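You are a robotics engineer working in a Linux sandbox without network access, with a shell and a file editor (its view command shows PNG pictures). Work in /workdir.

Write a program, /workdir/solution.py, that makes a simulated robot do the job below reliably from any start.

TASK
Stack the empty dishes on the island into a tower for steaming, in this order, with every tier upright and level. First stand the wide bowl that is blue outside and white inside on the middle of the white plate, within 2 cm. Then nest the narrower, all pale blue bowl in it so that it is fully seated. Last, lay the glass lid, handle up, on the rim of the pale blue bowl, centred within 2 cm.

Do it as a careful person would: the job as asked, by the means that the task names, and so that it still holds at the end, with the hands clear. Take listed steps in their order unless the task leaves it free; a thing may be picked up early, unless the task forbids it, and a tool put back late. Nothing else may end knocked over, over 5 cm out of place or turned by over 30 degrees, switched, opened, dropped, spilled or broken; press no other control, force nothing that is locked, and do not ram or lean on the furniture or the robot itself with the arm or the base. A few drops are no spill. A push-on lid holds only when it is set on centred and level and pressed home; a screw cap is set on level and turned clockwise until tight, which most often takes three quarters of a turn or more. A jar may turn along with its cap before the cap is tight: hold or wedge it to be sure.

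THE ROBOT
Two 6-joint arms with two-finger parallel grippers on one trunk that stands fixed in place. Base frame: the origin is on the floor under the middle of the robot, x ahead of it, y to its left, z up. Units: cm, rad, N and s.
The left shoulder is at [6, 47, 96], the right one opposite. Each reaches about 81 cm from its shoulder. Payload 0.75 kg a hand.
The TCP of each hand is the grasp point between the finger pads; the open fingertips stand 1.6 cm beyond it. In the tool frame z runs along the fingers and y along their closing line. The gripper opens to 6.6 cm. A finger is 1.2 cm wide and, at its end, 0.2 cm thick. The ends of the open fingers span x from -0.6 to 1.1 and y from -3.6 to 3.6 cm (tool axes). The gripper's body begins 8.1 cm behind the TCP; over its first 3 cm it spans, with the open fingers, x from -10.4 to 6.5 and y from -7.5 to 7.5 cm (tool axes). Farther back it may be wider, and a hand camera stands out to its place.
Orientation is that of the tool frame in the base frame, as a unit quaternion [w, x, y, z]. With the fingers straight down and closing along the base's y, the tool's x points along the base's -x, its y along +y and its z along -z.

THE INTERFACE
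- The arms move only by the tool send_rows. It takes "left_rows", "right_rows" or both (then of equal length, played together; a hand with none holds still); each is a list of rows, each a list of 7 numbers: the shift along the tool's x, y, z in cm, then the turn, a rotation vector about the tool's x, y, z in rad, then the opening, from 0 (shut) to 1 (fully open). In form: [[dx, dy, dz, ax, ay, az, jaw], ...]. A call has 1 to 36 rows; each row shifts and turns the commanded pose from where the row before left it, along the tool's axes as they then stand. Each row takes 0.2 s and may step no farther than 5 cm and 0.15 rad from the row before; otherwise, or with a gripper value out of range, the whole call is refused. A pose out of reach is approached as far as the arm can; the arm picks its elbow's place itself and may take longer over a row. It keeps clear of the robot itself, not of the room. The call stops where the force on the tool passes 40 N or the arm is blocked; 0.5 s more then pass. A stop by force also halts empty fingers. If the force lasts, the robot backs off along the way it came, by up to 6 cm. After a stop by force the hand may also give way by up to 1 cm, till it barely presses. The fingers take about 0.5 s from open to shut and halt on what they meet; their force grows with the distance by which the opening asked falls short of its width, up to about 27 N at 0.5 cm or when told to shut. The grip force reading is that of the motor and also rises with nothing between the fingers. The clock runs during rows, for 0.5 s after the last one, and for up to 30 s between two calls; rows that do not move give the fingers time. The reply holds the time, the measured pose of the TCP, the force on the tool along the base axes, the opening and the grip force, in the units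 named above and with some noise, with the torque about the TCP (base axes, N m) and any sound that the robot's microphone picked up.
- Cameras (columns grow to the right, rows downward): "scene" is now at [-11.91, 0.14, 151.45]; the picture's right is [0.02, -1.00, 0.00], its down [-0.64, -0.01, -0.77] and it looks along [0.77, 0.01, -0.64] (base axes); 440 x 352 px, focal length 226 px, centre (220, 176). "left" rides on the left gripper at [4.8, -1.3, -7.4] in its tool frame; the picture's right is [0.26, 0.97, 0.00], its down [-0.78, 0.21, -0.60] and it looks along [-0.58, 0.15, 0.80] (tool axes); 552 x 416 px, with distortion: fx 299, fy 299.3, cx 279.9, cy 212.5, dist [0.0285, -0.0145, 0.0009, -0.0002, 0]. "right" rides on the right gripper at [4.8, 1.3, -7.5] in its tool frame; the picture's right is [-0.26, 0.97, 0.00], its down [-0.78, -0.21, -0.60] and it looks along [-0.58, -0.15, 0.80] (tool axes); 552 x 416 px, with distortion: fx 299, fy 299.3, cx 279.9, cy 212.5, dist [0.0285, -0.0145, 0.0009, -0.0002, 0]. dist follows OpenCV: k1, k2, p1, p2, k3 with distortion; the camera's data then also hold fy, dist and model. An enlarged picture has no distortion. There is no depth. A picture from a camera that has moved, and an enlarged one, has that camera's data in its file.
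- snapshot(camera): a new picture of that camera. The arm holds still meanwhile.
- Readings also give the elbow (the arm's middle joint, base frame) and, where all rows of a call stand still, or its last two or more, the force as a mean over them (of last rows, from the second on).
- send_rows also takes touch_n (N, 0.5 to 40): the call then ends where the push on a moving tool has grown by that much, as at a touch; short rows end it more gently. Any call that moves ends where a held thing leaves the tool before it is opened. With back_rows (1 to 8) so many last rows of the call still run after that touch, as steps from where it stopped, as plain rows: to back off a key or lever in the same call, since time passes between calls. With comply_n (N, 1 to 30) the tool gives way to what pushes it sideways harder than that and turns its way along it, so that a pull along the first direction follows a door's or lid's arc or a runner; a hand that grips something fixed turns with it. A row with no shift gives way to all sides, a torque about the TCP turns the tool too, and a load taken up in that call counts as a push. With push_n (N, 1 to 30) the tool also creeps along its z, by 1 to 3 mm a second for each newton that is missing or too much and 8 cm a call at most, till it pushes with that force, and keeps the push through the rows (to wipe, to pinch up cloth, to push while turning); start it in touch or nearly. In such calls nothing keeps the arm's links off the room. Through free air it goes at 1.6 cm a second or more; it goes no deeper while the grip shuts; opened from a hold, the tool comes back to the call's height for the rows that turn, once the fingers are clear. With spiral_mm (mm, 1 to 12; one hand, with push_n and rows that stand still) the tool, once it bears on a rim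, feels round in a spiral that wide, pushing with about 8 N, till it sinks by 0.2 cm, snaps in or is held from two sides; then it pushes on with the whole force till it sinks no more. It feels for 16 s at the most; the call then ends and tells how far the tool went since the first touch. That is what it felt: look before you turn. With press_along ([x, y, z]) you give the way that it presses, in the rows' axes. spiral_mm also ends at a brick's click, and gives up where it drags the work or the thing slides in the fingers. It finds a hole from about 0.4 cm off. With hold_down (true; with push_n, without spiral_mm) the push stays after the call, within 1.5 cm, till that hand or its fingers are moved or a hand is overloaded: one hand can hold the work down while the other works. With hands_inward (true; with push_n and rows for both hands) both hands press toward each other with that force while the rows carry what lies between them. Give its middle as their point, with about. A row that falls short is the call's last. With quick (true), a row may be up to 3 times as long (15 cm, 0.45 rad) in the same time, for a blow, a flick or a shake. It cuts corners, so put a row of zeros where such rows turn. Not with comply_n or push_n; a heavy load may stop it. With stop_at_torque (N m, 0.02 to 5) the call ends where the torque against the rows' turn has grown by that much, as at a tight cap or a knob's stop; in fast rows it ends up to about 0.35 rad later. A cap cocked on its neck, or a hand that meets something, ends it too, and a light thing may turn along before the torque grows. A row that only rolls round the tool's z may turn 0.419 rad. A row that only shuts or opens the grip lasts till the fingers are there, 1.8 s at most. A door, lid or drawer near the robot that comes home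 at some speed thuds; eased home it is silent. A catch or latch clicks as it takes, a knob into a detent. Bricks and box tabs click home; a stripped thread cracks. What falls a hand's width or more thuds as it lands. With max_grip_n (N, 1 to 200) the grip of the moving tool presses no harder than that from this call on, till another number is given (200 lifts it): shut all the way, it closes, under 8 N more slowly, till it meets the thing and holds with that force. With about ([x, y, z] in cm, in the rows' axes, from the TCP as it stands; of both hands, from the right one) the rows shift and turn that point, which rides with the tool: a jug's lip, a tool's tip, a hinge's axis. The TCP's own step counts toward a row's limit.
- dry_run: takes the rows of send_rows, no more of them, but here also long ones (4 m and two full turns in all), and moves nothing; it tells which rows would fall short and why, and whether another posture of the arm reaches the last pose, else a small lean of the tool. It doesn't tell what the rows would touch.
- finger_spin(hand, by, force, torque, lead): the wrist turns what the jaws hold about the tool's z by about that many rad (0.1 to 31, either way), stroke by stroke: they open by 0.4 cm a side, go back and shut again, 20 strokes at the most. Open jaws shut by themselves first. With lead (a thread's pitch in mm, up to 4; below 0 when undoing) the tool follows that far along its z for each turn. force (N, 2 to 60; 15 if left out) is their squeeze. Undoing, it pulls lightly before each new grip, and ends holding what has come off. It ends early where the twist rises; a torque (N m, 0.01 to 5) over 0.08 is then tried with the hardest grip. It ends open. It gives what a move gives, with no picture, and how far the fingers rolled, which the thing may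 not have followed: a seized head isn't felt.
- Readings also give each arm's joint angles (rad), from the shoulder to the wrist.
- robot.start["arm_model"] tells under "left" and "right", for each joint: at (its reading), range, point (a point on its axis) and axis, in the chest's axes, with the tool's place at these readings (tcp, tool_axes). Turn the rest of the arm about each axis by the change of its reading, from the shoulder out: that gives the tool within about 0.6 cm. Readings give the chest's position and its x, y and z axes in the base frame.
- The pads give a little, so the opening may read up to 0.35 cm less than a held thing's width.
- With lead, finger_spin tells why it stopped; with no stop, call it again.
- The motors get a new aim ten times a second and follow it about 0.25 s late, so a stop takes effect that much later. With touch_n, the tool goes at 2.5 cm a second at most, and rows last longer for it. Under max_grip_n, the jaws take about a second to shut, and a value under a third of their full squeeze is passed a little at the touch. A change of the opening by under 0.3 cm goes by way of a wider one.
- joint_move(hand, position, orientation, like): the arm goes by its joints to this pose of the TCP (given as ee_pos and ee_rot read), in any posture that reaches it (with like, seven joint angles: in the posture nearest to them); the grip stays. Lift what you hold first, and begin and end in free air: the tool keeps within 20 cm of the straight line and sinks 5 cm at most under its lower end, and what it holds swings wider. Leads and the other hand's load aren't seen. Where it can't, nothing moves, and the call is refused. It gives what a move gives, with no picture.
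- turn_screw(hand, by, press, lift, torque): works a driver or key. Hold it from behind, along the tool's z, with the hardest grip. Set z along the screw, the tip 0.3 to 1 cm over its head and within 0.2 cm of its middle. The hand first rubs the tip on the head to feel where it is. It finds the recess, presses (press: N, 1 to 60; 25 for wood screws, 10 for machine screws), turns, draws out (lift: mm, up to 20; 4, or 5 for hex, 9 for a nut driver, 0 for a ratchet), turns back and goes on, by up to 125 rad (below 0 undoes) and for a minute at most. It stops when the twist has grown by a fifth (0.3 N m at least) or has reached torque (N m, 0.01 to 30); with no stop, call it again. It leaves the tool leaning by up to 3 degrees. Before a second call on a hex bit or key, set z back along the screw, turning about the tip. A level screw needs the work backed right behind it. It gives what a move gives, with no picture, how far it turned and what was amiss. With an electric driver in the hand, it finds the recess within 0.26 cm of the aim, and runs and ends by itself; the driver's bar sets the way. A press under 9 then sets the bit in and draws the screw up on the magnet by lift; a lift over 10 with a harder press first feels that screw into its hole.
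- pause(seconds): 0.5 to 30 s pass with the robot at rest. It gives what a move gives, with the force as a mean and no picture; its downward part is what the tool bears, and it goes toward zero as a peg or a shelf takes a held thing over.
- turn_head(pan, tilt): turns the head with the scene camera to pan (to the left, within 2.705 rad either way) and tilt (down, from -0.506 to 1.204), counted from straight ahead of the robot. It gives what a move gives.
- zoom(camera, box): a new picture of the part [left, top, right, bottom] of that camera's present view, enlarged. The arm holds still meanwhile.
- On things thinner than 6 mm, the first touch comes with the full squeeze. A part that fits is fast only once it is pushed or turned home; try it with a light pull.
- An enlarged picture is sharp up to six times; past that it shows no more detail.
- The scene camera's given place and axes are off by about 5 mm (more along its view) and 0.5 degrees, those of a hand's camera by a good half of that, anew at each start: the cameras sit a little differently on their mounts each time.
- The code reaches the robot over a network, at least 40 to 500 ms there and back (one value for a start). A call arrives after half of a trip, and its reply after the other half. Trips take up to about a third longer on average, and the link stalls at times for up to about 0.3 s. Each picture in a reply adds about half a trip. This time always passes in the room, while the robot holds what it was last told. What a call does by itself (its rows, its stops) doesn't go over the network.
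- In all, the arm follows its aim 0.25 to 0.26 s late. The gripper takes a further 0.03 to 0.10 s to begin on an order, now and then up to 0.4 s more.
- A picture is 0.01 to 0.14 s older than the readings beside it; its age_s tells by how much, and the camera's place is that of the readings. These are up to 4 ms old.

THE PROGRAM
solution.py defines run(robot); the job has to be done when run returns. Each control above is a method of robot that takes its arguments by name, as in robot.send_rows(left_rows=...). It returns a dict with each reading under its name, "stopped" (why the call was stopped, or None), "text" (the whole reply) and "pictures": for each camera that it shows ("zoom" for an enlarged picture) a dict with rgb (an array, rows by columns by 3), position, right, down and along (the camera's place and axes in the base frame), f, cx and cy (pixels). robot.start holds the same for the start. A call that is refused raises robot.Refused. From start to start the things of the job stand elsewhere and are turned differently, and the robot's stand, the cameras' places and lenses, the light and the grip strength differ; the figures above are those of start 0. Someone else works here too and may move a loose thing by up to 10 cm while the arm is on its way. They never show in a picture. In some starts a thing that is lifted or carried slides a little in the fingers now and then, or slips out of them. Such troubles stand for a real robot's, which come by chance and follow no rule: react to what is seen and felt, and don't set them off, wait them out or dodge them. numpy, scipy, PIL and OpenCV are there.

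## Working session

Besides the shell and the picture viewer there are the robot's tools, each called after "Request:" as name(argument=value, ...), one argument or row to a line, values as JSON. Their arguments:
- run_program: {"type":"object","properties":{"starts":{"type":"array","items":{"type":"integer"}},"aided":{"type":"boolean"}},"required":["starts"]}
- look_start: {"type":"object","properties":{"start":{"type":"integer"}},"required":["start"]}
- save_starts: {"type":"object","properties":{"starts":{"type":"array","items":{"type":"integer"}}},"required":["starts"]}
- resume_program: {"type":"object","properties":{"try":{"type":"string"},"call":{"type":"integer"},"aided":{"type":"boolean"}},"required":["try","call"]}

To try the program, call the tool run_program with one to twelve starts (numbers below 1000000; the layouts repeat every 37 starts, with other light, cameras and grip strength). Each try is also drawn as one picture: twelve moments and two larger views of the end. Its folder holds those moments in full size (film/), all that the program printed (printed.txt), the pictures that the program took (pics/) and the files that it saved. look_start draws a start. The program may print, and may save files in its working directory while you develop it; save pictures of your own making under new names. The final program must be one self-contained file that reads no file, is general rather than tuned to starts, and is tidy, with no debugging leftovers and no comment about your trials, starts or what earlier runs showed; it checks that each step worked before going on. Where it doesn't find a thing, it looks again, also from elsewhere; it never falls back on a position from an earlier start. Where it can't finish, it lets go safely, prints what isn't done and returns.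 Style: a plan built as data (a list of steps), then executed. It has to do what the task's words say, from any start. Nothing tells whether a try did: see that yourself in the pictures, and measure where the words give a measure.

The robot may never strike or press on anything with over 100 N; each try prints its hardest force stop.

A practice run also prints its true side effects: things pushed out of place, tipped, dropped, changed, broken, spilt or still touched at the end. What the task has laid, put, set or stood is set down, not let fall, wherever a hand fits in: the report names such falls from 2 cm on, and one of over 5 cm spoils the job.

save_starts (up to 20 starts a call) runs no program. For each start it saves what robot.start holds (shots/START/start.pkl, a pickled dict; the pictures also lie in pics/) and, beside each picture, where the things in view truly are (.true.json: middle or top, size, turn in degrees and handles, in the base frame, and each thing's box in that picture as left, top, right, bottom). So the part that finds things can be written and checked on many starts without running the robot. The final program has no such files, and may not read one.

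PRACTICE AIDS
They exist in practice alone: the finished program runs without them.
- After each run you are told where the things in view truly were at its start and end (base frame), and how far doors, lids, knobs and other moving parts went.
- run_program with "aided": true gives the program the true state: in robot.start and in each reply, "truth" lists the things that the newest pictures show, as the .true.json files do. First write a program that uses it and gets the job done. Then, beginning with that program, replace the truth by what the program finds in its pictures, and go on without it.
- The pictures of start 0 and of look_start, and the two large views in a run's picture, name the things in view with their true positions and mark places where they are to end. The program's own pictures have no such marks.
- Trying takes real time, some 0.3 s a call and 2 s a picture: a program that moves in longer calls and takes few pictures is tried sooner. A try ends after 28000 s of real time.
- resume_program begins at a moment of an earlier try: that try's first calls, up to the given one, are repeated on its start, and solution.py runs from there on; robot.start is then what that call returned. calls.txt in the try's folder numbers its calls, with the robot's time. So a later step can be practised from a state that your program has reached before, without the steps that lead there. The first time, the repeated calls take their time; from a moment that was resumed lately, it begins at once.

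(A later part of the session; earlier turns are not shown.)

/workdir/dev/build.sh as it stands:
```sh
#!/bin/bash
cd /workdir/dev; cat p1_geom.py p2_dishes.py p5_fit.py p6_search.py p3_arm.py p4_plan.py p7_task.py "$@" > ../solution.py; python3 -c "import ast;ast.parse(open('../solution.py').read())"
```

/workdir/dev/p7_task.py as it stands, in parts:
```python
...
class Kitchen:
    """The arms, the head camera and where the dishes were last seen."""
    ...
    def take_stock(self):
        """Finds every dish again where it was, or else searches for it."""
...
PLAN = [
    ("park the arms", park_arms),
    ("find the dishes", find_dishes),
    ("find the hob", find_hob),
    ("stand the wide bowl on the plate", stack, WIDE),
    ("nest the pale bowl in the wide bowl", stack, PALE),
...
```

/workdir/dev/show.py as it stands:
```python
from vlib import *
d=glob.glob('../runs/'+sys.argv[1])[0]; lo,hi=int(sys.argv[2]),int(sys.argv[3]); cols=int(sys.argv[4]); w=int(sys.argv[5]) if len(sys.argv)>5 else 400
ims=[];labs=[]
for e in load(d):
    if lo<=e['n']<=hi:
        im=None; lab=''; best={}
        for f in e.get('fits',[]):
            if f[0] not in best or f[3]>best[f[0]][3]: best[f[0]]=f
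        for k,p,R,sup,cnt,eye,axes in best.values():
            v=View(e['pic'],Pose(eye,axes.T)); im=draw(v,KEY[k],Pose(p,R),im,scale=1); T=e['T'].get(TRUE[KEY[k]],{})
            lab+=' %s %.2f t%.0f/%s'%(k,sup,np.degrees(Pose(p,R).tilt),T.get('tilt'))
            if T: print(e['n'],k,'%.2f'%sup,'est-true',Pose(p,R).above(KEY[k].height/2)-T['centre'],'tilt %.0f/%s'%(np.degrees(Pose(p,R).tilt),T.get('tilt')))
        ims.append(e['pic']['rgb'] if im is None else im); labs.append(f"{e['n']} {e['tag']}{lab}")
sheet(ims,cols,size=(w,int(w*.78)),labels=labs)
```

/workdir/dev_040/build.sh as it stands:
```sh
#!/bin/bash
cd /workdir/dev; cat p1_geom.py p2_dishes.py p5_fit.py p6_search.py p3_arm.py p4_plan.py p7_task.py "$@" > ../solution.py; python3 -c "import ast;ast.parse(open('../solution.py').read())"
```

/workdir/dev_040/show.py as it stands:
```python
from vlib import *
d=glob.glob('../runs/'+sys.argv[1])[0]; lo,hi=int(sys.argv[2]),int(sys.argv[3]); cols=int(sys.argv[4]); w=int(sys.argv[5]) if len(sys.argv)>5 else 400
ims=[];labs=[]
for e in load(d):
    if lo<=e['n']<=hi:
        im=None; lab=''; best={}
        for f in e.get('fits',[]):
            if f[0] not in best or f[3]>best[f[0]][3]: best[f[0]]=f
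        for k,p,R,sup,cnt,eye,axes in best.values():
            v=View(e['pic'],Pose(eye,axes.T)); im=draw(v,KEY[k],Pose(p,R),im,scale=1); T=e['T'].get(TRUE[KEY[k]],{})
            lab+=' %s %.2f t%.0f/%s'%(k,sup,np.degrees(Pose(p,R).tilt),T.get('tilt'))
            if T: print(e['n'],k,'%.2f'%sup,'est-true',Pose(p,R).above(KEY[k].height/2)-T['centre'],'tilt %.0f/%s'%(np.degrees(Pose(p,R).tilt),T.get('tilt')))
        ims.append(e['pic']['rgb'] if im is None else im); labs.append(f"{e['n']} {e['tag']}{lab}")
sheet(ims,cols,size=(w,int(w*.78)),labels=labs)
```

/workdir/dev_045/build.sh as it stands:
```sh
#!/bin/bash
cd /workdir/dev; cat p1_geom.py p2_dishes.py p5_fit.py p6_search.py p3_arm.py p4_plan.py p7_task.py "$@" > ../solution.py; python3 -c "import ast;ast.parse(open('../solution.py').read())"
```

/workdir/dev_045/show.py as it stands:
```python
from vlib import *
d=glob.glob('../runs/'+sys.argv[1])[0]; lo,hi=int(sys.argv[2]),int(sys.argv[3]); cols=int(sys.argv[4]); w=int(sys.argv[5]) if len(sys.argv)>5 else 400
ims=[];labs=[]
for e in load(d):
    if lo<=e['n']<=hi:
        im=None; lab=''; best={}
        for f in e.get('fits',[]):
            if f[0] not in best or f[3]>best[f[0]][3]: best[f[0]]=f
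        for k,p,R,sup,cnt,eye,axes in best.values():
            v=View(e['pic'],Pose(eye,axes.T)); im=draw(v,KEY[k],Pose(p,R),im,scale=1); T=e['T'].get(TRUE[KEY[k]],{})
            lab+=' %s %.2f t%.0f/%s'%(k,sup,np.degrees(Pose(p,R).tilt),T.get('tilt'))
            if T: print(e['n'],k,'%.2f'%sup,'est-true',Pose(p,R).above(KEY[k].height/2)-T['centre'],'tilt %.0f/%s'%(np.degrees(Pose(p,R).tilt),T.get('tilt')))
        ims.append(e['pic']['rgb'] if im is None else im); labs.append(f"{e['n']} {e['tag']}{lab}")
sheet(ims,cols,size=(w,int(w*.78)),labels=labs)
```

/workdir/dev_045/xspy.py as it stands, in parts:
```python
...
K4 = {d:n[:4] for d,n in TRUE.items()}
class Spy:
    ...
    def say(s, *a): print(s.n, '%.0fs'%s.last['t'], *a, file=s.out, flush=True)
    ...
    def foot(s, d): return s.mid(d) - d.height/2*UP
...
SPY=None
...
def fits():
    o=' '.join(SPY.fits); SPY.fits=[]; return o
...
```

```bash
cd /workdir/dev; python3 q.py '047*' | cut -c1-260; python3 brief.py '047_start354' | cut -c1-200 | grep -v stock;  python3 brief.py '047_start339' | cut -c1-200 | grep -v stock
```

```text
== 047_start338 404 calls off [0.4, 0.1, 0.3] z [92.0, 92.85, 101.2] t0,0,0,0 grips 9 slides 0 
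    154 moved:glas
    155 157s   DRAG let_go_sauc call 1 [ 3.4 -1.9  0. ] hand [-0.  -0.1  1.1] w 6.59 6.59 y [-0.6  0.8  0.1] z [ 0.4  0.4 -0.8] F [-1.1, 0.4, -10.5]
    294 cere l lean0 b0.98>0.83/L40>42 set [-0.2, 0.0, 0.5] t8
== 047_start339 559 calls off [0.4, 0.1, 0.4] z [92.0, 92.85, 101.2] t0,0,0,0 grips 14 slides 1 {'try_hold_sauc': 1, 'lift_sauc': 2}
    68 moved:pale
    69 69s   DRAG let_go_pale call 1 [3.9 0.9 0. ] hand [ 0.  -0.4  1. ] w 6.63 6.63 y [-0.3  0.9  0.2] z [ 0.5  0.4 -0.7] F [-1.4, -2.1, -9.6]
    210 glass lid: it slipped out of the fingers | side[54.8 -6.7 91.4]t0 cere[55.4 -6. 92. ]t0 pale[55.4 -5.9 92.85]t0 sauc[ 63.8 -31.7 91.4]t0
    240 glass lid: it slipped out of the fingers | side[54.8 -6.7 91.4]t0 cere[55.4 -6. 92. ]t0 pale[55.4 -5.9 92.85]t0 sauc[ 65.1 -31.3 91.4]t0
    270 glass lid: it slipped out of the fingers | side[54.8 -6.7 91.4]t0 cere[55.4 -6. 92. ]t0 pale[55.4 -5.9 92.85]t0 sauc[ 65.7 -31.7 91.4]t0
    499 glass lid: it has slid in the fingers | L0.76/242 L0.74/245 L0.73/246 side[54.8 -6.7 91.4]t0 cere[55.1 -6.4 92. ]t0 pale[55.2 -6.5 92.85]t0 sauc[36. 5.8 92.7]t0
== 047_start341 464 calls off [0.7, 0.1, 0.2] z [92.0, 92.85, 101.2] t0,0,0,0 grips 10 slides 1 
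    24 moved:wide
    25 21s   DRAG let_go_cere call 1 [5.4 2.4 0. ] hand [0.  0.5 1.7] w 6.57 6.57 y [ 0.3  0.9 -0.3] z [ 0.3 -0.4 -0.9] F [4.7, -18.8, 2.1]
== 047_start345 391 calls off [0.5, 0.1, 0.1] z [92.0, 92.85, 101.2] t0,0,0,0 grips 9 slides 1 
    91 131s   DRAG let_go_pale call 2 [-0.3  0.4 -0.1] hand [ 0.  -0.1  0. ] w 0.69 1.83 y [ 0.1  0.9 -0.3] z [ 0.5 -0.3 -0.8] F [3.9, -6.0, 2.6]
== 047_start354 915 calls off [0.9, 0.1, 0.2] z [92.0, 92.85, 101.2] t0,0,0,0 grips 22 slides 10 {'bring_pale': 1, 'try_hold_sauc': 1}
    139 pale blue bowl: it has slid in the fingers | P0.84/276 P0.86/282 side[65.8 8.8 91.4]t0 cere[65.3 8.9 92. ]t0 pale[54.3 26.1 93.45]t6 sauc[ 69. -16.7 91.4]t0
    180 OUT bring_pale [1.1 1.9 0.6] h 0.2 t 5 w 0.0 since 4.0s
    180 pale blue bowl: it slipped out of the fingers | side[65.8 8.8 91.4]t0 cere[65.3 8.9 92. ]t0 pale[59.1 29.8 91.65]t5 sauc[ 69. -16.7 91.4]t0
    197 pale l lean-50 b1.49>0.80/L38>49 set [0.3, 0.2, 0.2] t5
    310 glass lid: it has slid in the fingers | L0.73/170 L0.75/167 L0.72/171 L0.75/169 side[65.8 8.8 91.4]t0 cere[65.6 8.9 92. ]t0 pale[65.7 8.8 92.85]t0 sauc[ 68.6 -16.9 95.4]t1
    393 glass lid: it slipped out of the fingers | side[65.8 8.8 91.4]t0 cere[65.6 8.9 92. ]t0 pale[65.7 8.8 92.85]t0 sauc[43.2 -7.9 91.4]t0
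    600 pale blue bowl: it has been moved | P0.91/219 P0.40/136 side[65.8 8.8 91.4]t0 cere[65.5 9.5 92.5]t10 pale[65.5 9.6 93.35]t10 sauc[41.9 11.6 91.4]t0
    626 pale blue bowl: it has been moved | P0.92/218 P0.59/155 side[65.8 8.8 91.4]t0 cere[65.6 10.2 92.4]t6 pale[65.6 10.4 93.15]t6 sauc[41.9 11.6 91.4]t0
    653 pale blue bowl: it has been moved | P0.92/218 P0.55/122 side[65.8 8.8 91.4]t0 cere[65.6 11.3 92.5]t10 pale[65.5 11.7 93.35]t10 sauc[41.9 11.6 91.4]t0
    680 pale blue bowl: it has been moved | P0.95/218 P0.51/150 side[65.8 8.8 91.4]t0 cere[65.8 12. 92.4]t8 pale[65.8 12.3 93.25]t8 sauc[41.9 11.6 91.4]t0
    707 pale blue bowl: it has been moved | P0.93/218 P0.39/201 side[65.8 8.9 91.7]t4 cere[65.8 12.9 92.3]t8 pale[65.8 13.2 93.15]t8 sauc[41.9 11.6 91.4]t0
    708 932s   DRAG let_go_pale call 1 [ 0.3 -0.5 -0.2] hand [-0.3  0.2  1.2] w 2.38 2.36 y [ 0.1  0.9 -0.3] z [ 0.7 -0.3 -0.7] F [1.1, -4.3, -7.5]
== 047_start359 607 calls off [0.3, 0.1, 0.4] z [92.0, 92.85, 101.2] t0,0,0,0 grips 14 slides 2 {'lift_pale': 1}
    130 pale blue bowl: it has slid in the fingers | P0.84/257 P0.86/257 side[65. 2.9 91.4]t0 cere[64.7 2.9 92. ]t0 pale[58.6 22.6 93.45]t2 sauc[ 74. -17.1 91.4]t0
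    154 pale l lean-55 b1.42>0.63/L39>51 set [0.5, 0.2, 0.4] t9
    182 199s   DRAG let_go_pale call 2 [-0.5  0.4 -0.2] hand [-0.  -0.1  0. ] w 0.77 1.94 y [ 0.1  0.9 -0.4] z [ 0.7 -0.3 -0.6] F [-2.0, -0.3, 2.9]
    219 pale blue bowl: it slipped out of the fingers | side[65. 2.9 91.4]t0 cere[64.9 4.2 92. ]t0 pale[65.3 5.5 93.85]t31 sauc[ 74. -17.1 91.4]t0
    246 pale blue bowl: it has been moved | P0.66/170 P0.61/151 side[65. 2.9 91.4]t0 cere[64.9 4.2 92. ]t0 pale[64.7 5.6 93.85]t33 sauc[ 74. -17.1 91.4]t0
    262 pale l lean-55 b0.56>0.69/L51>51 set [0.4, 0.0, 0.3] t6
    529 pale l lean-55 b1.15>0.55/L45>52 set [0.6, 0.1, 0.4] t9
== 047_start354
  26 cere r lean0 b0.94>0.91/L41>41 |w1.03 mv[0.2 0.4 0.1] t2 |slid-0.4 |w0.85 sag8 |s [ 0.9 -0.1 0.1] t2 |l [ 0.9 0. -0. ] t0
  86 103s   SLID bring_cere [ 0.1 -0.7  0.3] h 4.0 t 2 w 1.04 since 5.8s
  66 cere l lean-45 b1.21>0.77/L43>50 |w1.37 mv[0.2 0.4 0.2] t3 |slid-0.3 |w1.11 sag11 |s [-0.5 0.2 0.1] t1 |l [-0.5 0.1 0. ] t0
  139 >> pale blue bowl: it has slid in the fingers | P0.84/276 P0.86/282 side[65.8  8.8 91.4]t0 cere[65.3  8.9 92. ]t0 pale[54.3  26.1  93.45]t6 sauc[ 69.  -16.7  91.4]t0
  123 pale l lean-50 b1.65>0.80/L34>49 |w1.25 mv[0.1 0.6 0.3] t6 |s [ 1.37 -0.25 0.05] t1 |l [ 1.37 -0.35 0.05] t0
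  180 223s   SLID bring_pale [1.1 1.9 0.6] h 0.2 t 5 w 0.0 since 4.0s
  180 >> pale blue bowl: it slipped out of the fingers |  side[65.8  8.8 91.4]t0 cere[65.3  8.9 92. ]t0 pale[59.1  29.8  91.65]t5 sauc[ 69.  -16.7  91.4]t0
  164 pale l lean-50 b1.64>0.80/L34>49 |w1.16 mv[0.2 1. 0.2] t4 |slid0.1 |w1.72 sag4 |l [-6.1 21.2 -1.4] t0
  197 pale l lean-50 b1.49>0.80/L38>49 |w1.19 mv[0. 0.5 0.1] t4 |slid0.4 |w0.57 sag10 |s [0.3 0.2 0.2] t5 |l [0.1 0. 0. ] t0
  250 pale l lean-50 b0.83>0.82/L49>49 |w0.72 mv[0.3 0. 0.1] t3 |slid0.2 |w0.60 sag4 |s [0.1 0. 0. ] t1 |l [ 0.1 -0.1 0. ] t0
  310 >> glass lid: it has slid in the fingers | L0.73/170 L0.75/167 L0.72/171 L0.75/169 side[65.8  8.8 91.4]t0 cere[65.6  8.9 92. ]t0 pale[65.7   8.8  92.85]t0 sauc[ 68.6 -16.9  95.4]t1
  295 sauc r lean-55 b0.85>1.20/L50>41 |w3.51 mv[0. 0. 0.] t0 |s [-0.93 0.08 -0. ] t0 |l [-0.93 0.18 -0. ] t0
  355 459s   SLID bring_sauc [ 0.8 -1.3 -1. ] h 3.4 t 1 w 3.6 since 8.6s
  338 sauc r lean-55 b0.93>1.19/L49>41 |w3.60 mv[-0.2 0.4 0. ] t0 |slid0.2 |w3.60 sag0 |s [ 0.8 0.1 -0. ] t0 |l [ 0.8 0.1 -0. ] t0
  393 509s   SLID try_hold_sauc [4.5 0.2 1.8] h -0.0 t 0 w 0.01 since 3.9s
  393 >> glass lid: it slipped out of the fingers |  side[65.8  8.8 91.4]t0 cere[65.6  8.9 92. ]t0 pale[65.7   8.8  92.85]t0 sauc[43.2 -7.9 91.4]t0
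  380 sauc l lean-65 b1.03>0.81/L47>49 |w3.56 mv[0.3 0.1 0. ] t0 |l [-22.5 -16.7 -9.8] t0
  425 557s   SLID bring_sauc [-0.2 -1.5  0.6] h 12.9 t 2 w 3.51 since 9.2s
  409 sauc l lean-65 b0.99>0.79/L48>49 |w3.53 mv[0.6 0.1 0. ] t0 |slid0.2 |w3.53 sag0 |s [-0.5 0.2 0. ] t0 |l [-0.4 0.2 0. ] t0
  468 610s   SLID bring_sauc [ 0.7  1.5 -1.5] h 13.3 t 1 w 3.54 since 7.2s
  453 sauc l lean-65 b0.83>1.53/L48>37 |w3.54 mv[0. 0.2 0. ] t0 |slid0.2 |w3.54 sag1 |s [ 0.7 -0.2 -0. ] t0 |l [ 0.7 -0.2 -0. ] t0
  512 672s   SLID bring_sauc [-0.  -1.6  0.5] h 12.0 t 2 w 3.38 since 8.9s
  497 sauc l lean-65 b1.78>0.78/L34>49 |w3.53 mv[0.5 0.2 0. ] t0 |slid-0.1 |w3.53 sag0 |s [-0.1 -0.2 0. ] t0 |l [-0.1 -0.3 0. ] t0
  559 730s   SLID bring_sauc [ 0.8  1.5 -1.6] h 13.2 t 2 w 3.49 since 7.2s
  541 sauc l lean-65 b0.77>1.52/L49>37 |w3.52 mv[-0.1 0.2 0. ] t0 |slid0.1 |w3.52 sag1 |s [ 0.9 -0.4 -0. ] t0 |l [ 0.9 -0.4 -0. ] t0
  600 >> pale blue bowl: it has been moved | P0.91/219 P0.40/136 side[65.8  8.8 91.4]t0 cere[65.5  9.5 92.5]t10 pale[65.5   9.6  93.35]t10 sauc[41.9 11.6 91.4]t0
  589 pale l lean-50 b0.80>0.93/L49>47 |l [22.5 18.8  1.45] t0
  626 >> pale blue bowl: it has been moved | P0.92/218 P0.59/155 side[65.8  8.8 91.4]t0 cere[65.6 10.2 92.4]t6 pale[65.6  10.4  93.15]t6 sauc[41.9 11.6 91.4]t0
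  616 pale l lean-50 b0.85>0.89/L48>48 |l [26.7 23.6  1.45] t0
  653 >> pale blue bowl: it has been moved | P0.92/218 P0.55/122 side[65.8  8.8 91.4]t0 cere[65.6 11.3 92.5]t10 pale[65.5  11.7  93.35]t10 sauc[41.9 11.6 91.4]t0
  642 pale l lean-45 b0.79>1.01/L48>46 |l [26.8 20.5  1.45] t0
  680 >> pale blue bowl: it has been moved | P0.95/218 P0.51/150 side[65.8  8.8 91.4]t0 cere[65.8 12.  92.4]t8 pale[65.8  12.3  93.25]t8 sauc[41.9 11.6 91.4]t0
  669 pale l lean-45 b0.78>1.01/L48>46 |l [26.8 21.4  1.45] t0
  707 >> pale blue bowl: it has been moved | P0.93/218 P0.39/201 side[65.8  8.9 91.7]t4 cere[65.8 12.9 92.3]t8 pale[65.8  13.2  93.15]t8 sauc[41.9 11.6 91.4]t0
  696 pale l lean-45 b0.82>1.01/L48>46 |l [27.3 21.5  1.45] t0
  742 982s   SLID bring_pale [ 0.3  1.  -0.5] h 9.9 t 2 w 0.72 since 7.7s
  723 pale l lean-45 b0.79>1.01/L48>46 |w0.73 mv[0.7 0.6 0.3] t5 |slid0.5 |w0.72 sag4 |s [ 1.1 -0.3  0.05] t1 |l [ 1.1 -0.4  0.05] t0
  766 cere l lean-40 b0.82>0.81/L48>49 |w1.12 mv[ 0.2 -0.1 0.1] t1 |slid0.5 |w1.07 sag9 |s [ 0.4 -0.2 0.1] t1 |l [ 0.6 -0.2 0. ] t0
  833 1108s   SLID bring_pale [-0.2 -0.8  0.8] h 9.4 t 3 w 0.43 since 6.3s
  812 pale l lean-50 b1.09>0.78/L45>49 |w0.94 mv[0.6 0.8 0.3] t6 |slid0.7 |w0.49 sag7 |s [0.2 0. 0.2] t4 |l [ 0.1 -0.1 0. ] t0
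  887 1180s   SLID bring_sauc [-0.3 -1.3  1. ] h 12.5 t 2 w 3.47 since 8.6s
  867 sauc l lean-65 b1.54>0.74/L37>49 |w3.55 mv[1. 0.1 0. ] t0 |slid0.5 |w3.52 sag2 |s [-0.2 -0.1 0. ] t0 |l [-0.2 -0.1 0. ] t0
  END 915 1208s off [0.9, 0.1, 0.2] z [92.0, 92.85, 101.2] ['0', '0', '0', '0']
  stops {'bring_pale': 1, 'try_hold_sauc': 1}
== 047_start339
  38 36s   SLID bring_cere [0.  0.7 2. ] h 2.5 t 4 w 0.41 since 9.0s
  24 cere r lean-10 b1.41>0.90/L29>44 |w1.09 mv[-0.1 0.1 0. ] t0 |slid-0.1 |w1.09 sag3 |s [-0.2 0.3 0.2] t3 |l [0. 0.5 0. ] t0
  68 >> pale blue bowl: it has been moved | P0.23/200 side[54.8 -6.7 91.4]t0 cere[54.8 -6.2 92. ]t0 pale[49.5  12.7  91.45]t0 sauc[ 63.9 -32.2  91.4]t0
   |l [-3.6 19.3 -1.4] t0
  84 pale l lean-5 b0.84>1.20/L43>37 |w0.36 mv[0. 0.3 0. ] t0 |slid-0.0 |w0.37 sag2 |s [1.  0.1 0.05] t1 |l [1.  0.  0.05] t0
  121 pale r lean25 b1.23>0.82/L39>45 |w0.50 mv[-0.1 0.  0. ] t0 |slid-0.4 |w0.49 sag3 |s [0.2 0. 0.1] t2 |l [0.1 0.2 0. ] t0
  161 pale r lean25 b0.80>0.79/L45>45 |w0.50 mv[0. 0. 0.] t1 |slid-0.3 |w0.50 sag4 |s [0.2 0.2 0.1] t2 |l [0. 0.1 0. ] t0
  210 >> glass lid: it slipped out of the fingers |  side[54.8 -6.7 91.4]t0 cere[55.4 -6.  92. ]t0 pale[55.4  -5.9  92.85]t0 sauc[ 63.8 -31.7  91.4]t0
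  198 sauc r lean-45 b1.34>0.81/L40>45 |w3.81 mv[-0.1 0.4 0. ] t0 |l [ 8.4 -25.8 -9.8] t0
  240 >> glass lid: it slipped out of the fingers |  side[54.8 -6.7 91.4]t0 cere[55.4 -6.  92. ]t0 pale[55.4  -5.9  92.85]t0 sauc[ 65.1 -31.3  91.4]t0
  226 sauc r lean-45 b1.34>0.81/L41>45 |w3.77 mv[0. 0.3 0. ] t0 |slid-0.1 |l [ 9.7 -25.4 -9.8] t0
  270 >> glass lid: it slipped out of the fingers |  side[54.8 -6.7 91.4]t0 cere[55.4 -6.  92. ]t0 pale[55.4  -5.9  92.85]t0 sauc[ 65.7 -31.7  91.4]t0
  255 sauc r lean-45 b1.27>0.81/L42>45 |w3.78 mv[0. 0.1 0. ] t0 |slid-0.0 |l [ 10.3 -25.8 -9.8] t0
  285 sauc r lean-45 b1.24>0.80/L42>45 |w3.70 mv[-0.1 0.3 0. ] t0 |slid0.1 |w3.70 sag1 |s [-0.4 0.2 0. ] t0 |l [-0.5 0.2 0. ] t0
  328 sauc r lean-45 b0.81>1.23/L45>43 |w3.84 mv[0. 0.2 0. ] t0 |slid0.5 |w3.84 sag1 |s [ 0.3 0.1 -0. ] t0 |l [ 0.3 0.1 -0. ] t0
  369 pale r lean25 b0.82>1.84/L45>25 |w0.54 mv[0. 0. 0.] t0 |slid-0.1 |w0.53 sag3 |s [1.2 0.3 0.15] t2 |l [1.3 0.4 0.05] t0
  408 cere r lean20 b0.91>0.86/L45>45 |w1.09 mv[0. 0.4 0. ] t0 |slid-0.1 |w1.09 sag1 |s [0. 0.2 0.1] t1 |l [0.1 0.2 0. ] t0
  445 pale r lean25 b1.87>0.84/L25>45 |w0.42 mv[0. 0.1 0.1] t2 |slid-0.2 |w0.42 sag2 |s [0.2 0. 0. ] t2 |l [ 0.1 -0.1 0. ] t0
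  499 >> glass lid: it has slid in the fingers | L0.76/242 L0.74/245 L0.73/246 side[54.8 -6.7 91.4]t0 cere[55.1 -6.4 92. ]t0 pale[55.2  -6.5  92.85]t0 sauc[36.   5.8 92.7]t0
  485 sauc r lean-45 b1.26>0.86/L42>44 |w3.73 mv[-0.1 0.1 0. ] t0 |s [ 0.57 0.22 -0. ] t0 |l [ 0.57 0.22 -0. ] t0
  523 sauc r lean-45 b1.25>0.86/L42>44 |w3.76 mv[-0.1 0.1 0. ] t0 |slid0.2 |w3.66 sag1 |s [-0.3 0.2 0. ] t1 |l [-0.4 0.1 0. ] t0
  END 559 636s off [0.4, 0.1, 0.4] z [92.0, 92.85, 101.2] ['0', '0', '0', '0']
  stops {'try_hold_sauc': 1, 'lift_sauc': 2}
```

```bash
cd /workdir/dev; cat > xblind.py <<'E'


_confirm = Kitchen.confirm
BLIND = {'on': True}
def confirm(k, dish, guess, view=None):
    if BLIND['on'] and view is None: return False
    ok = _confirm(k, dish, guess, view)
    SPY.say('HANDVIEW', K4[dish], ok, guess.p.round(1), ok and (k.where[dish].p - SPY.foot(dish)).round(1), fits())
    return ok
Kitchen.confirm = confirm
def blind_search(k):
    try: k.take_stock()
    finally: BLIND['on'] = False
PLAN[:] = [PLAN[0], ("blind", blind_search), PLAN[1]]
E
./build.sh xspy.py xblind.py
```

```text
(no output)
```

Request:
run_program(
  starts=[340,350,359,347],
  aided=true,
)

```text
start 340: the program ran to its end; ended at 64 s after 36 calls; force stops 0; side effects: none; picture: runs/048_start340/film.png
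truly, at the start (base frame, cm): cereal bowl middle [32.2, -19.4, 94.8], turned -81.0 degrees; side plate middle [43.2, 5.0, 92.4], turned -90.0 degrees; pale blue serving bowl middle [36.2, 25.0, 95.6], turned -90.0 degrees; spare bowl top [32.2, -19.4, 92.2], turned -81.0 degrees; saucepan lid middle [60.8, -18.1, 94.3], turned 107.0 degrees; vent key middle [33.1, -45.2, 92.0], slid to -0.0 (shut 0.0, open 0.2)
truly, at the end (base frame, cm): cereal bowl middle [32.2, -19.4, 94.8], turned -81.0 degrees; side plate middle [43.2, 5.0, 92.4], turned -90.0 degrees; pale blue serving bowl middle [36.2, 25.0, 95.6], turned -90.0 degrees; spare bowl top [32.2, -19.4, 92.2], turned -81.0 degrees; saucepan lid middle [60.8, -18.1, 94.3], turned 107.0 degrees; near burner grate middle [46.8, -72.1, 94.1], turned -90.0 degrees; skillet middle [43.3, -72.4, 100.5], turned 100.0 degrees; wooden spoon middle [65.2, 62.0, 92.2], turned -5.0 degrees; serving spoon middle [65.2, 55.0, 92.5], turned -10.0 degrees
truly, parts that move: vent key slides from 0 (shut) to 2 (open) mm: -0 at the start, -0 to -0 on the way, -0 at the end

start 350: the program ran to its end; ended at 49 s after 36 calls; force stops 0; side effects: none; picture: runs/048_start350/film.png
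truly, at the start (base frame, cm): cereal bowl middle [31.2, -44.5, 94.8], turned -98.0 degrees; side plate middle [44.3, -15.0, 92.4], turned -90.0 degrees; pale blue serving bowl middle [37.3, 5.0, 95.6], turned -90.0 degrees; spare bowl top [31.2, -44.5, 92.2], turned -98.0 degrees; saucepan lid middle [65.3, -37.5, 94.3], turned 171.0 degrees; vent key middle [33.1, -65.2, 92.0], slid to -0.0 (shut 0.0, open 0.2)
truly, at the end (base frame, cm): cereal bowl middle [31.2, -44.5, 94.8], turned -98.0 degrees; side plate middle [44.3, -15.0, 92.4], turned -90.0 degrees; pale blue serving bowl middle [37.3, 5.0, 95.6], turned -90.0 degrees; spare bowl top [31.2, -44.5, 92.2], turned -98.0 degrees; saucepan lid middle [65.3, -37.5, 94.3], turned 171.0 degrees; napkin middle [66.1, 59.0, 91.6], its own corners [[55.3, 68.4, 91.5], [55.3, 67.8, 91.6], [56.0, 68.0, 91.7], [56.3, 68.3, 91.8]], 26% lying open; wooden spoon middle [66.3, 42.0, 92.2], turned -5.0 degrees
truly, parts that move: vent key slides from 0 (shut) to 2 (open) mm: -0 at the start, -0 to -0 on the way, -0 at the end

start 359: the program ran to its end; ended at 57 s after 52 calls; force stops 0; side effects: none; picture: runs/048_start359/film.png
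truly, at the start (base frame, cm): cereal bowl middle [52.5, -18.2, 94.8], turned 66.0 degrees; side plate middle [65.0, 2.9, 92.4], turned -90.0 degrees; pale blue serving bowl middle [58.0, 22.9, 95.6], turned -90.0 degrees; spare bowl top [52.5, -18.2, 92.2], turned 66.0 degrees; saucepan lid middle [74.0, -17.1, 94.3], turned -90.0 degrees; skillet middle [58.3, -57.4, 100.5], turned 100.0 degrees; near burner grate middle [61.8, -57.1, 94.1], turned -90.0 degrees
truly, at the end (base frame, cm): cereal bowl middle [52.5, -18.2, 94.8], turned 66.0 degrees; side plate middle [65.0, 2.9, 92.4], turned -90.0 degrees; pale blue serving bowl middle [58.0, 22.9, 95.6], turned -90.0 degrees; spare bowl top [52.5, -18.2, 92.2], turned 66.0 degrees; saucepan lid middle [74.0, -17.1, 94.3], turned -90.0 degrees; skillet middle [58.3, -57.4, 100.5], turned 100.0 degrees; near burner grate middle [61.8, -57.1, 94.1], turned -90.0 degrees
truly, parts that move: vent key slides from 0 (shut) to 2 (open) mm: -0 at the start, -0 to -0 on the way, -0 at the end

start 347: the program ran to its end; ended at 62 s after 36 calls; force stops 0; side effects: none; picture: runs/048_start347/film.png
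truly, at the start (base frame, cm): cereal bowl middle [36.3, -2.2, 94.8], turned -58.0 degrees; side plate middle [50.0, 20.4, 92.4], turned -90.0 degrees; pale blue serving bowl middle [43.0, 40.4, 95.6], turned -90.0 degrees; spare bowl top [36.3, -2.2, 92.2], turned -58.0 degrees; saucepan lid middle [57.6, -0.6, 94.3], turned -88.0 degrees; skillet middle [43.3, -42.4, 100.5], turned 100.0 degrees; near burner grate middle [46.8, -42.1, 94.1], turned -90.0 degrees
truly, at the end (base frame, cm): cereal bowl middle [36.3, -2.2, 94.8], turned -58.0 degrees; side plate middle [50.0, 20.4, 92.4], turned -90.0 degrees; pale blue serving bowl middle [43.0, 40.4, 95.6], turned -90.0 degrees; spare bowl top [36.3, -2.2, 92.2], turned -58.0 degrees; saucepan lid middle [57.6, -0.6, 94.3], turned -88.0 degrees; skillet middle [43.3, -42.4, 100.5], turned 100.0 degrees; near burner grate middle [46.8, -42.1, 94.1], turned -90.0 degrees
truly, parts that move: vent key slides from 0 (shut) to 2 (open) mm: -0 at the start, -0 to -0 on the way, -0 at the end
```

```bash
cd /workdir/runs; for d in 048*; do echo == $d; grep -v ' S0\.[0-9]*/[0-9]* C0' $d/log.txt | cut -c1-170 | head -24; done; cd ../dev; python3 show.py '048_start359' 10 52 4 380 >/dev/null
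```

```text
== 048_start340
4 8s >> Done: park the arms |  
21 21s HANDVIEW side False [84.1  9.  91.4] False S0.38/37
21 21s HANDVIEW side False [82.  -5.8 91.4] False S0.35/37
21 21s HANDVIEW side False [41.6  2.2 91.4] False S0.22/77
21 21s HANDVIEW pale False [39.1 23.9 91.4] False P0.57/209 P0.35/103 P0.54/114 P0.65/112 P0.70/112 P0.35/101 P0.22/156 P0.48/201 P0.49/202 P0.48/234 P0.45/205 P0.41/200 
21 21s HANDVIEW pale False [36.9 26.3 91.4] False P0.51/206 P0.29/118 P0.33/119 P0.66/113 P0.70/112 P0.21/108 P0.22/156 P0.49/202 P0.50/202 P0.48/234 P0.39/203 P0.40/203 
21 21s HANDVIEW pale False [34.3 24.9 91.4] False P0.27/245 P0.29/135 P0.50/115 P0.66/113 P0.70/112 P0.68/110 P0.15/170 P0.18/211 P0.18/243 P0.20/254 P0.14/183 P0.19/179 
21 21s HANDVIEW pale False [42.9 26.8 94.9] False P0.57/209 P0.36/103 P0.22/100 P0.68/111 P0.67/109 P0.31/99 P0.22/130 P0.48/200 P0.52/218 P0.50/234 P0.40/203 P0.39/200 P
21 21s HANDVIEW pale False [37.7 13.1 94.9] False P0.21/204 P0.24/116 P0.11/123 P0.29/135 P0.44/109 P0.37/93 P0.32/135 P0.20/174 P0.20/290 P0.22/238 P0.13/179 P0.59/54 P0
21 21s HANDVIEW sauc False [44.3 24.9 91.4] False L0.20/205
21 21s HANDVIEW sauc False [85.7 -6.3 91.4] False L0.25/93
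21 21s HANDVIEW sauc False [45.1  2.6 91.4] False L0.23/174
26 35s HANDVIEW side False [ 64.5 -22.7  91.4] False S0.60/42
26 35s HANDVIEW side True [48.5  1.8 91.4] [ 4.2 -2.4  0. ] S0.66/79
26 35s HANDVIEW cere False [47.4  2.6 92. ] False C0.36/136 C0.43/125
26 35s HANDVIEW pale False [ 52.6 -10.   91.4] False P0.48/103 P0.58/106 P0.31/68 P0.38/69 P0.27/66 P0.23/65 P0.09/64 P0.11/91 P0.24/129 P0.23/133 P0.27/132 P0.39/111 P0.
26 35s HANDVIEW pale False [ 67.4 -39.2  91.4] False P0.45/76 P0.24/54 P0.33/52 P0.25/53 P0.14/51 P0.14/69 P0.16/77 P0.29/109 P0.25/112 P0.27/112 P0.30/93 P0.14/70 P0.16/
26 35s HANDVIEW pale False [ 30.9 -12.9  91.4] False P0.24/179 P0.62/76 P0.52/89 P0.26/109 P0.40/100 P0.17/166 P0.19/187 P0.23/237 P0.23/237 P0.23/180 P0.24/171 P0.34/59 
26 35s HANDVIEW pale False [41.9 28.1 94.9] False P0.57/287 P0.27/182 P0.32/122 P0.70/133 P0.62/137 P0.71/134 P0.33/144 P0.31/194 P0.47/207 P0.47/207 P0.64/260 P0.51/214 
26 35s HANDVIEW pale False [ 70.9 -41.5  94.9] False P0.28/69 P0.29/51 P0.30/50 P0.12/50 P0.00/48 P0.12/49 P0.10/72 P0.13/87 P0.25/105 P0.19/102 P0.23/80 P0.18/68 P0.00/4
26 35s HANDVIEW pale False [51.3  8.6 94.9] False P0.19/121 P0.14/84 P0.17/86 P0.14/86 P0.00/83 P0.17/81 P0.22/117 P0.00/121 P0.37/189 P0.38/205 P0.36/198 P0.05/127 P0.00
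26 35s HANDVIEW pale False [47.4  2.6 92. ] False P0.21/133 P0.55/113 P0.20/90 P0.25/92 P0.17/89 P0.04/89 P0.26/91 P0.18/87 P0.21/165 P0.37/191 P0.37/203 P0.28/191 P0.26/
26 35s HANDVIEW sauc True [ 63.4 -23.7  91.4] [ 3.1 -6.7  0. ] L0.56/104
31 48s HANDVIEW cere False [47.4  2.6 92. ] False C0.00/106 C0.13/140
== 048_start347
4 6s >> Done: park the arms |  
21 20s HANDVIEW side True [45.4 22.2 91.4] [-3.7  1.  -0. ] S0.68/75
21 20s HANDVIEW cere False [46.3 21.4 92. ] False C0.13/119 C0.60/162
21 20s HANDVIEW pale False [38.3 41.  91.4] False P0.53/211 P0.24/157 P0.37/113 P0.39/125 P0.57/126 P0.46/125 P0.34/122 P0.35/118 P0.41/209 P0.43/209 P0.33/239 P0.46/210 
21 20s HANDVIEW pale False [38.6 38.8 91.4] False P0.53/211 P0.24/167 P0.34/122 P0.36/121 P0.34/127 P0.48/124 P0.37/122 P0.22/176 P0.41/208 P0.43/209 P0.34/240 P0.44/214 
21 20s HANDVIEW pale False [77.2 -2.9 91.4] False P0.52/83 P0.24/54 P0.21/57 P0.44/57 P0.11/56 P0.11/54 P0.11/75 P0.00/86 P0.26/116 P0.28/119 P0.27/104 P0.24/85 P0.18/51 
21 20s HANDVIEW pale False [42.5 45.6 94.9] False P0.41/219 P0.24/152 P0.40/106 P0.36/112 P0.54/126 P0.46/123 P0.32/107 P0.35/118 P0.31/180 P0.43/209 P0.37/249 P0.47/212 
21 20s HANDVIEW pale False [46.7 30.8 94.9] False P0.31/132 P0.16/94 P0.17/95 P0.25/89 P0.28/86 P0.26/86 P0.20/92 P0.09/117 P0.17/159 P0.23/187 P0.23/182 P0.26/184 P0.00/
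21 20s HANDVIEW pale False [86.  13.8 94.9] False P0.27/73 P0.17/48 P0.20/51 P0.23/52 P0.18/51 P0.18/50 P0.19/47 P0.28/69 P0.19/89 P0.17/112 P0.18/109 P0.00/86 P0.09/69 P
21 20s HANDVIEW pale False [46.3 21.4 92. ] False P0.33/141 P0.50/128 P0.19/90 P0.18/95 P0.31/89 P0.28/88 P0.10/87 P0.17/87 P0.05/131 P0.18/161 P0.26/224 P0.26/221 P0.21/
21 20s HANDVIEW sauc False [ 97.1 -11.9  91.4] False L0.42/77
21 20s HANDVIEW sauc False [81.1  4.3 91.4] False L0.53/96
21 20s HANDVIEW sauc False [ 96.9 -16.8  91.4] False L0.38/80
21 20s HANDVIEW sauc False [46.3 21.4 92. ] False L0.41/155 L0.46/175
26 36s HANDVIEW cere False [46.3 21.4 92. ] False C0.68/236
26 36s HANDVIEW pale False [ 60.6 -22.7  91.4] False P0.48/89 P0.23/62 P0.24/63 P0.37/63 P0.31/61 P0.22/58 P0.16/92 P0.18/113 P0.32/139 P0.26/122 P0.24/98 P0.15/89 P0.16/
26 36s HANDVIEW pale False [66.2 -2.8 91.4] False P0.41/97 P0.15/66 P0.24/71 P0.34/70 P0.26/70 P0.00/64 P0.02/89 P0.18/105 P0.12/138 P0.19/140 P0.18/125 P0.11/100 P0.19/9
26 36s HANDVIEW pale False [74.8 -0.6 94.9] False P0.54/82 P0.14/57 P0.00/61 P0.00/59 P0.19/58 P0.00/59 P0.00/79 P0.10/90 P0.16/125 P0.16/126 P0.15/120 P0.20/88 P0.14/79 
26 36s HANDVIEW pale False [53.2 -0.2 94.9] False P0.22/120 P0.23/78 P0.34/79 P0.18/78 P0.13/75 P0.07/73 P0.12/115 P0.16/148 P0.14/174 P0.14/171 P0.24/144 P0.15/108 P0.00
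26 36s HANDVIEW pale False [45.7 31.8 94.9] False P0.04/256 P0.20/168 P0.22/115 P0.39/114 P0.33/126 P0.16/136 P0.36/140 P0.20/138 P0.06/222 P0.38/214 P0.36/224 P0.30/233 
26 36s HANDVIEW pale False [46.3 21.4 92. ] False P0.40/289 P0.49/227 P0.17/106 P0.52/124 P0.54/124 P0.60/126 P0.07/117 P0.54/141 P0.22/194 P0.23/197 P0.36/221 P0.35/211 
26 36s HANDVIEW sauc False [38.2 -6.2 91.4] False L0.35/200
26 36s HANDVIEW sauc False [54.2  2.7 91.4] False L0.53/140
26 36s HANDVIEW sauc False [81.3  4.4 91.4] False L0.41/103
== 048_start350
4 5s >> Done: park the arms |  
21 20s HANDVIEW side False [65.8 -3.2 91.4] False S0.28/47
21 20s HANDVIEW pale False [32.6 10.9 91.4] False P0.23/222 P0.28/127 P0.54/83 P0.59/95 P0.42/118 P0.12/177 P0.13/190 P0.16/232 P0.28/233 P0.19/273 P0.38/177 P0.33/84 P0.
21 20s HANDVIEW pale False [29.7 10.4 91.4] False P0.37/178 P0.44/52 P0.56/86 P0.57/95 P0.56/100 P0.12/175 P0.17/203 P0.20/208 P0.27/205 P0.17/126 P0.23/93 P0.56/55 P0.31
21 20s HANDVIEW pale False [30.2 15.9 91.4] False P0.23/243 P0.28/127 P0.33/134 P0.39/126 P0.36/118 P0.12/161 P0.17/203 P0.16/197 P0.26/235 P0.16/268 P0.12/206 P0.22/166 
21 20s HANDVIEW pale False [34.4 10.7 94.9] False P0.32/170 P0.30/84 P0.29/96 P0.51/116 P0.49/115 P0.30/96 P0.33/202 P0.33/202 P0.36/216 P0.32/224 P0.37/175 P0.53/51 P0.4
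21 20s HANDVIEW pale False [86.  13.9 94.9] False P0.16/73 P0.12/48 P0.00/51 P0.00/51 P0.00/53 P0.06/53 P0.00/47 P0.04/75 P0.06/93 P0.05/109 P0.00/101 P0.00/86 P0.28/68 P
21 20s HANDVIEW sauc False [89.4 43.8 91.4] False L0.40/99
21 20s HANDVIEW sauc False [ 85.  -11.2  91.4] False L0.46/96
21 20s HANDVIEW sauc False [64.2 61.5 91.4] False L0.26/152
26 34s HANDVIEW side False [ 66.4 -37.1  91.4] False S0.29/38
26 34s HANDVIEW side False [ 56.1 -31.6  91.4] False S0.47/43
26 34s HANDVIEW side False [35.1 -0.6 91.4] False S0.27/91
26 34s HANDVIEW pale True [36.3  5.8 91.4] [-1.   0.8 -0. ] P0.78/214
26 34s HANDVIEW sauc False [ 59.5 -33.4  91.4] False L0.52/108
26 34s HANDVIEW sauc False [ 69.2 -44.7  91.4] False L0.53/91
26 34s HANDVIEW sauc False [ 66.1 -38.4  91.4] False L0.34/98
26 34s HANDVIEW sauc False [36.3  5.8 99.8] False L0.15/248 L0.24/233
31 41s HANDVIEW side True [ 40.7 -18.4  91.4] [-2.8 -2.5 -0. ] S0.60/87
31 41s HANDVIEW cere False [36.3  5.8 91.4] False C0.35/54 C0.36/55
31 41s HANDVIEW cere False [ 41.5 -17.5  92. ] False C0.10/144 C0.55/194
31 41s HANDVIEW sauc False [ 59.8 -39.9  91.4] False L0.47/132
31 41s HANDVIEW sauc False [ 84.8 -40.4  91.4] False L0.39/102
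31 41s HANDVIEW sauc False [ 85.  -32.4  91.4] False L0.45/96
== 048_start359
4 6s >> Done: park the arms |  
21 18s HANDVIEW side False [75.2  0.8 91.4] False S0.41/41
21 18s HANDVIEW pale False [53.8 25.3 91.4] False P0.63/122 P0.27/78 P0.27/78 P0.51/86 P0.43/86 P0.25/79 P0.28/79 P0.14/114 P0.42/146 P0.42/168 P0.46/149 P0.40/142 P0.09/
21 18s HANDVIEW pale False [55.4 25.1 91.4] False P0.64/121 P0.27/78 P0.27/79 P0.36/77 P0.38/77 P0.24/79 P0.27/78 P0.17/115 P0.43/148 P0.46/150 P0.46/149 P0.39/142 P0.17/
21 18s HANDVIEW pale False [47.  25.1 91.4] False P0.31/153 P0.18/99 P0.27/99 P0.25/97 P0.22/103 P0.10/87 P0.38/133 P0.08/144 P0.11/182 P0.20/207 P0.19/195 P0.23/180 P0.3
21 18s HANDVIEW pale False [56.1 17.2 94.9] False P0.45/130 P0.20/70 P0.17/77 P0.44/72 P0.36/74 P0.24/70 P0.32/98 P0.39/98 P0.16/160 P0.28/181 P0.17/140 P0.22/126 P0.11/1
21 18s HANDVIEW pale False [59.7 28.  94.9] False P0.44/123 P0.19/73 P0.26/73 P0.38/77 P0.39/76 P0.23/71 P0.23/74 P0.28/116 P0.46/149 P0.49/150 P0.46/149 P0.45/149 P0.26/
21 18s HANDVIEW pale False [53.  29.9 94.9] False P0.64/121 P0.27/78 P0.24/79 P0.51/86 P0.47/87 P0.29/84 P0.28/78 P0.19/116 P0.42/146 P0.44/164 P0.30/173 P0.40/142 P0.17/
21 18s HANDVIEW sauc False [95.2 27.3 91.4] False L0.40/85
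21 18s HANDVIEW sauc False [80.4  0.2 91.4] False L0.39/98
21 18s HANDVIEW sauc False [45.1 -4.2 91.4] False L0.21/155
26 31s HANDVIEW side True [60.5  6.7 91.4] [-3.3  3.6 -0. ] S0.82/56
26 31s HANDVIEW cere False [ 50.1 -14.2  91.4] False C0.48/90
26 31s HANDVIEW cere False [61.7  6.5 92. ] False C0.35/94 C0.71/119
26 31s HANDVIEW pale False [55.5 24.2 91.4] False P0.62/172 P0.17/92 P0.47/101 P0.34/112 P0.36/115 P0.35/114 P0.41/108 P0.25/150 P0.44/190 P0.44/191 P0.36/224 P0.36/200 P
26 31s HANDVIEW pale False [52.2 23.7 91.4] False P0.62/172 P0.14/146 P0.48/101 P0.36/112 P0.47/118 P0.36/114 P0.42/109 P0.23/150 P0.42/190 P0.44/204 P0.38/221 P0.34/244 
26 31s HANDVIEW pale False [52.5 25.5 91.4] False P0.62/172 P0.13/137 P0.50/101 P0.39/118 P0.40/120 P0.36/124 P0.45/110 P0.22/150 P0.42/200 P0.44/204 P0.44/225 P0.35/242 
26 31s HANDVIEW pale False [56.8 29.1 94.9] False P0.64/172 P0.13/127 P0.49/101 P0.33/112 P0.44/119 P0.36/114 P0.42/108 P0.21/150 P0.45/190 P0.44/191 P0.47/227 P0.38/200 
26 31s HANDVIEW pale False [ 61.6 -13.6  94.9] False P0.39/97 P0.08/63 P0.14/65 P0.08/65 P0.00/63 P0.00/61 P0.10/94 P0.11/114 P0.12/136 P0.37/136 P0.35/113 P0.31/96 P0.00
26 31s HANDVIEW pale False [58.3 17.6 94.9] False P0.04/133 P0.21/81 P0.13/71 P0.38/74 P0.34/77 P0.51/96 P0.42/84 P0.18/126 P0.13/141 P0.24/162 P0.26/185 P0.19/125 P0.23/
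26 31s HANDVIEW pale False [61.7  6.5 92. ] False P0.32/114 P0.37/123 P0.10/71 P0.16/75 P0.27/74 P0.40/78 P0.18/77 P0.17/103 P0.22/99 P0.17/133 P0.14/146 P0.18/147 P0.12/
26 31s HANDVIEW sauc True [ 87.6 -52.   91.4] [ 15.8 -36.4   0. ] L0.57/76
31 44s HANDVIEW cere False [ 50.2 -20.7  91.4] False C0.51/118
31 44s HANDVIEW cere False [61.7  6.5 92. ] False C0.00/84 C0.00/84
```

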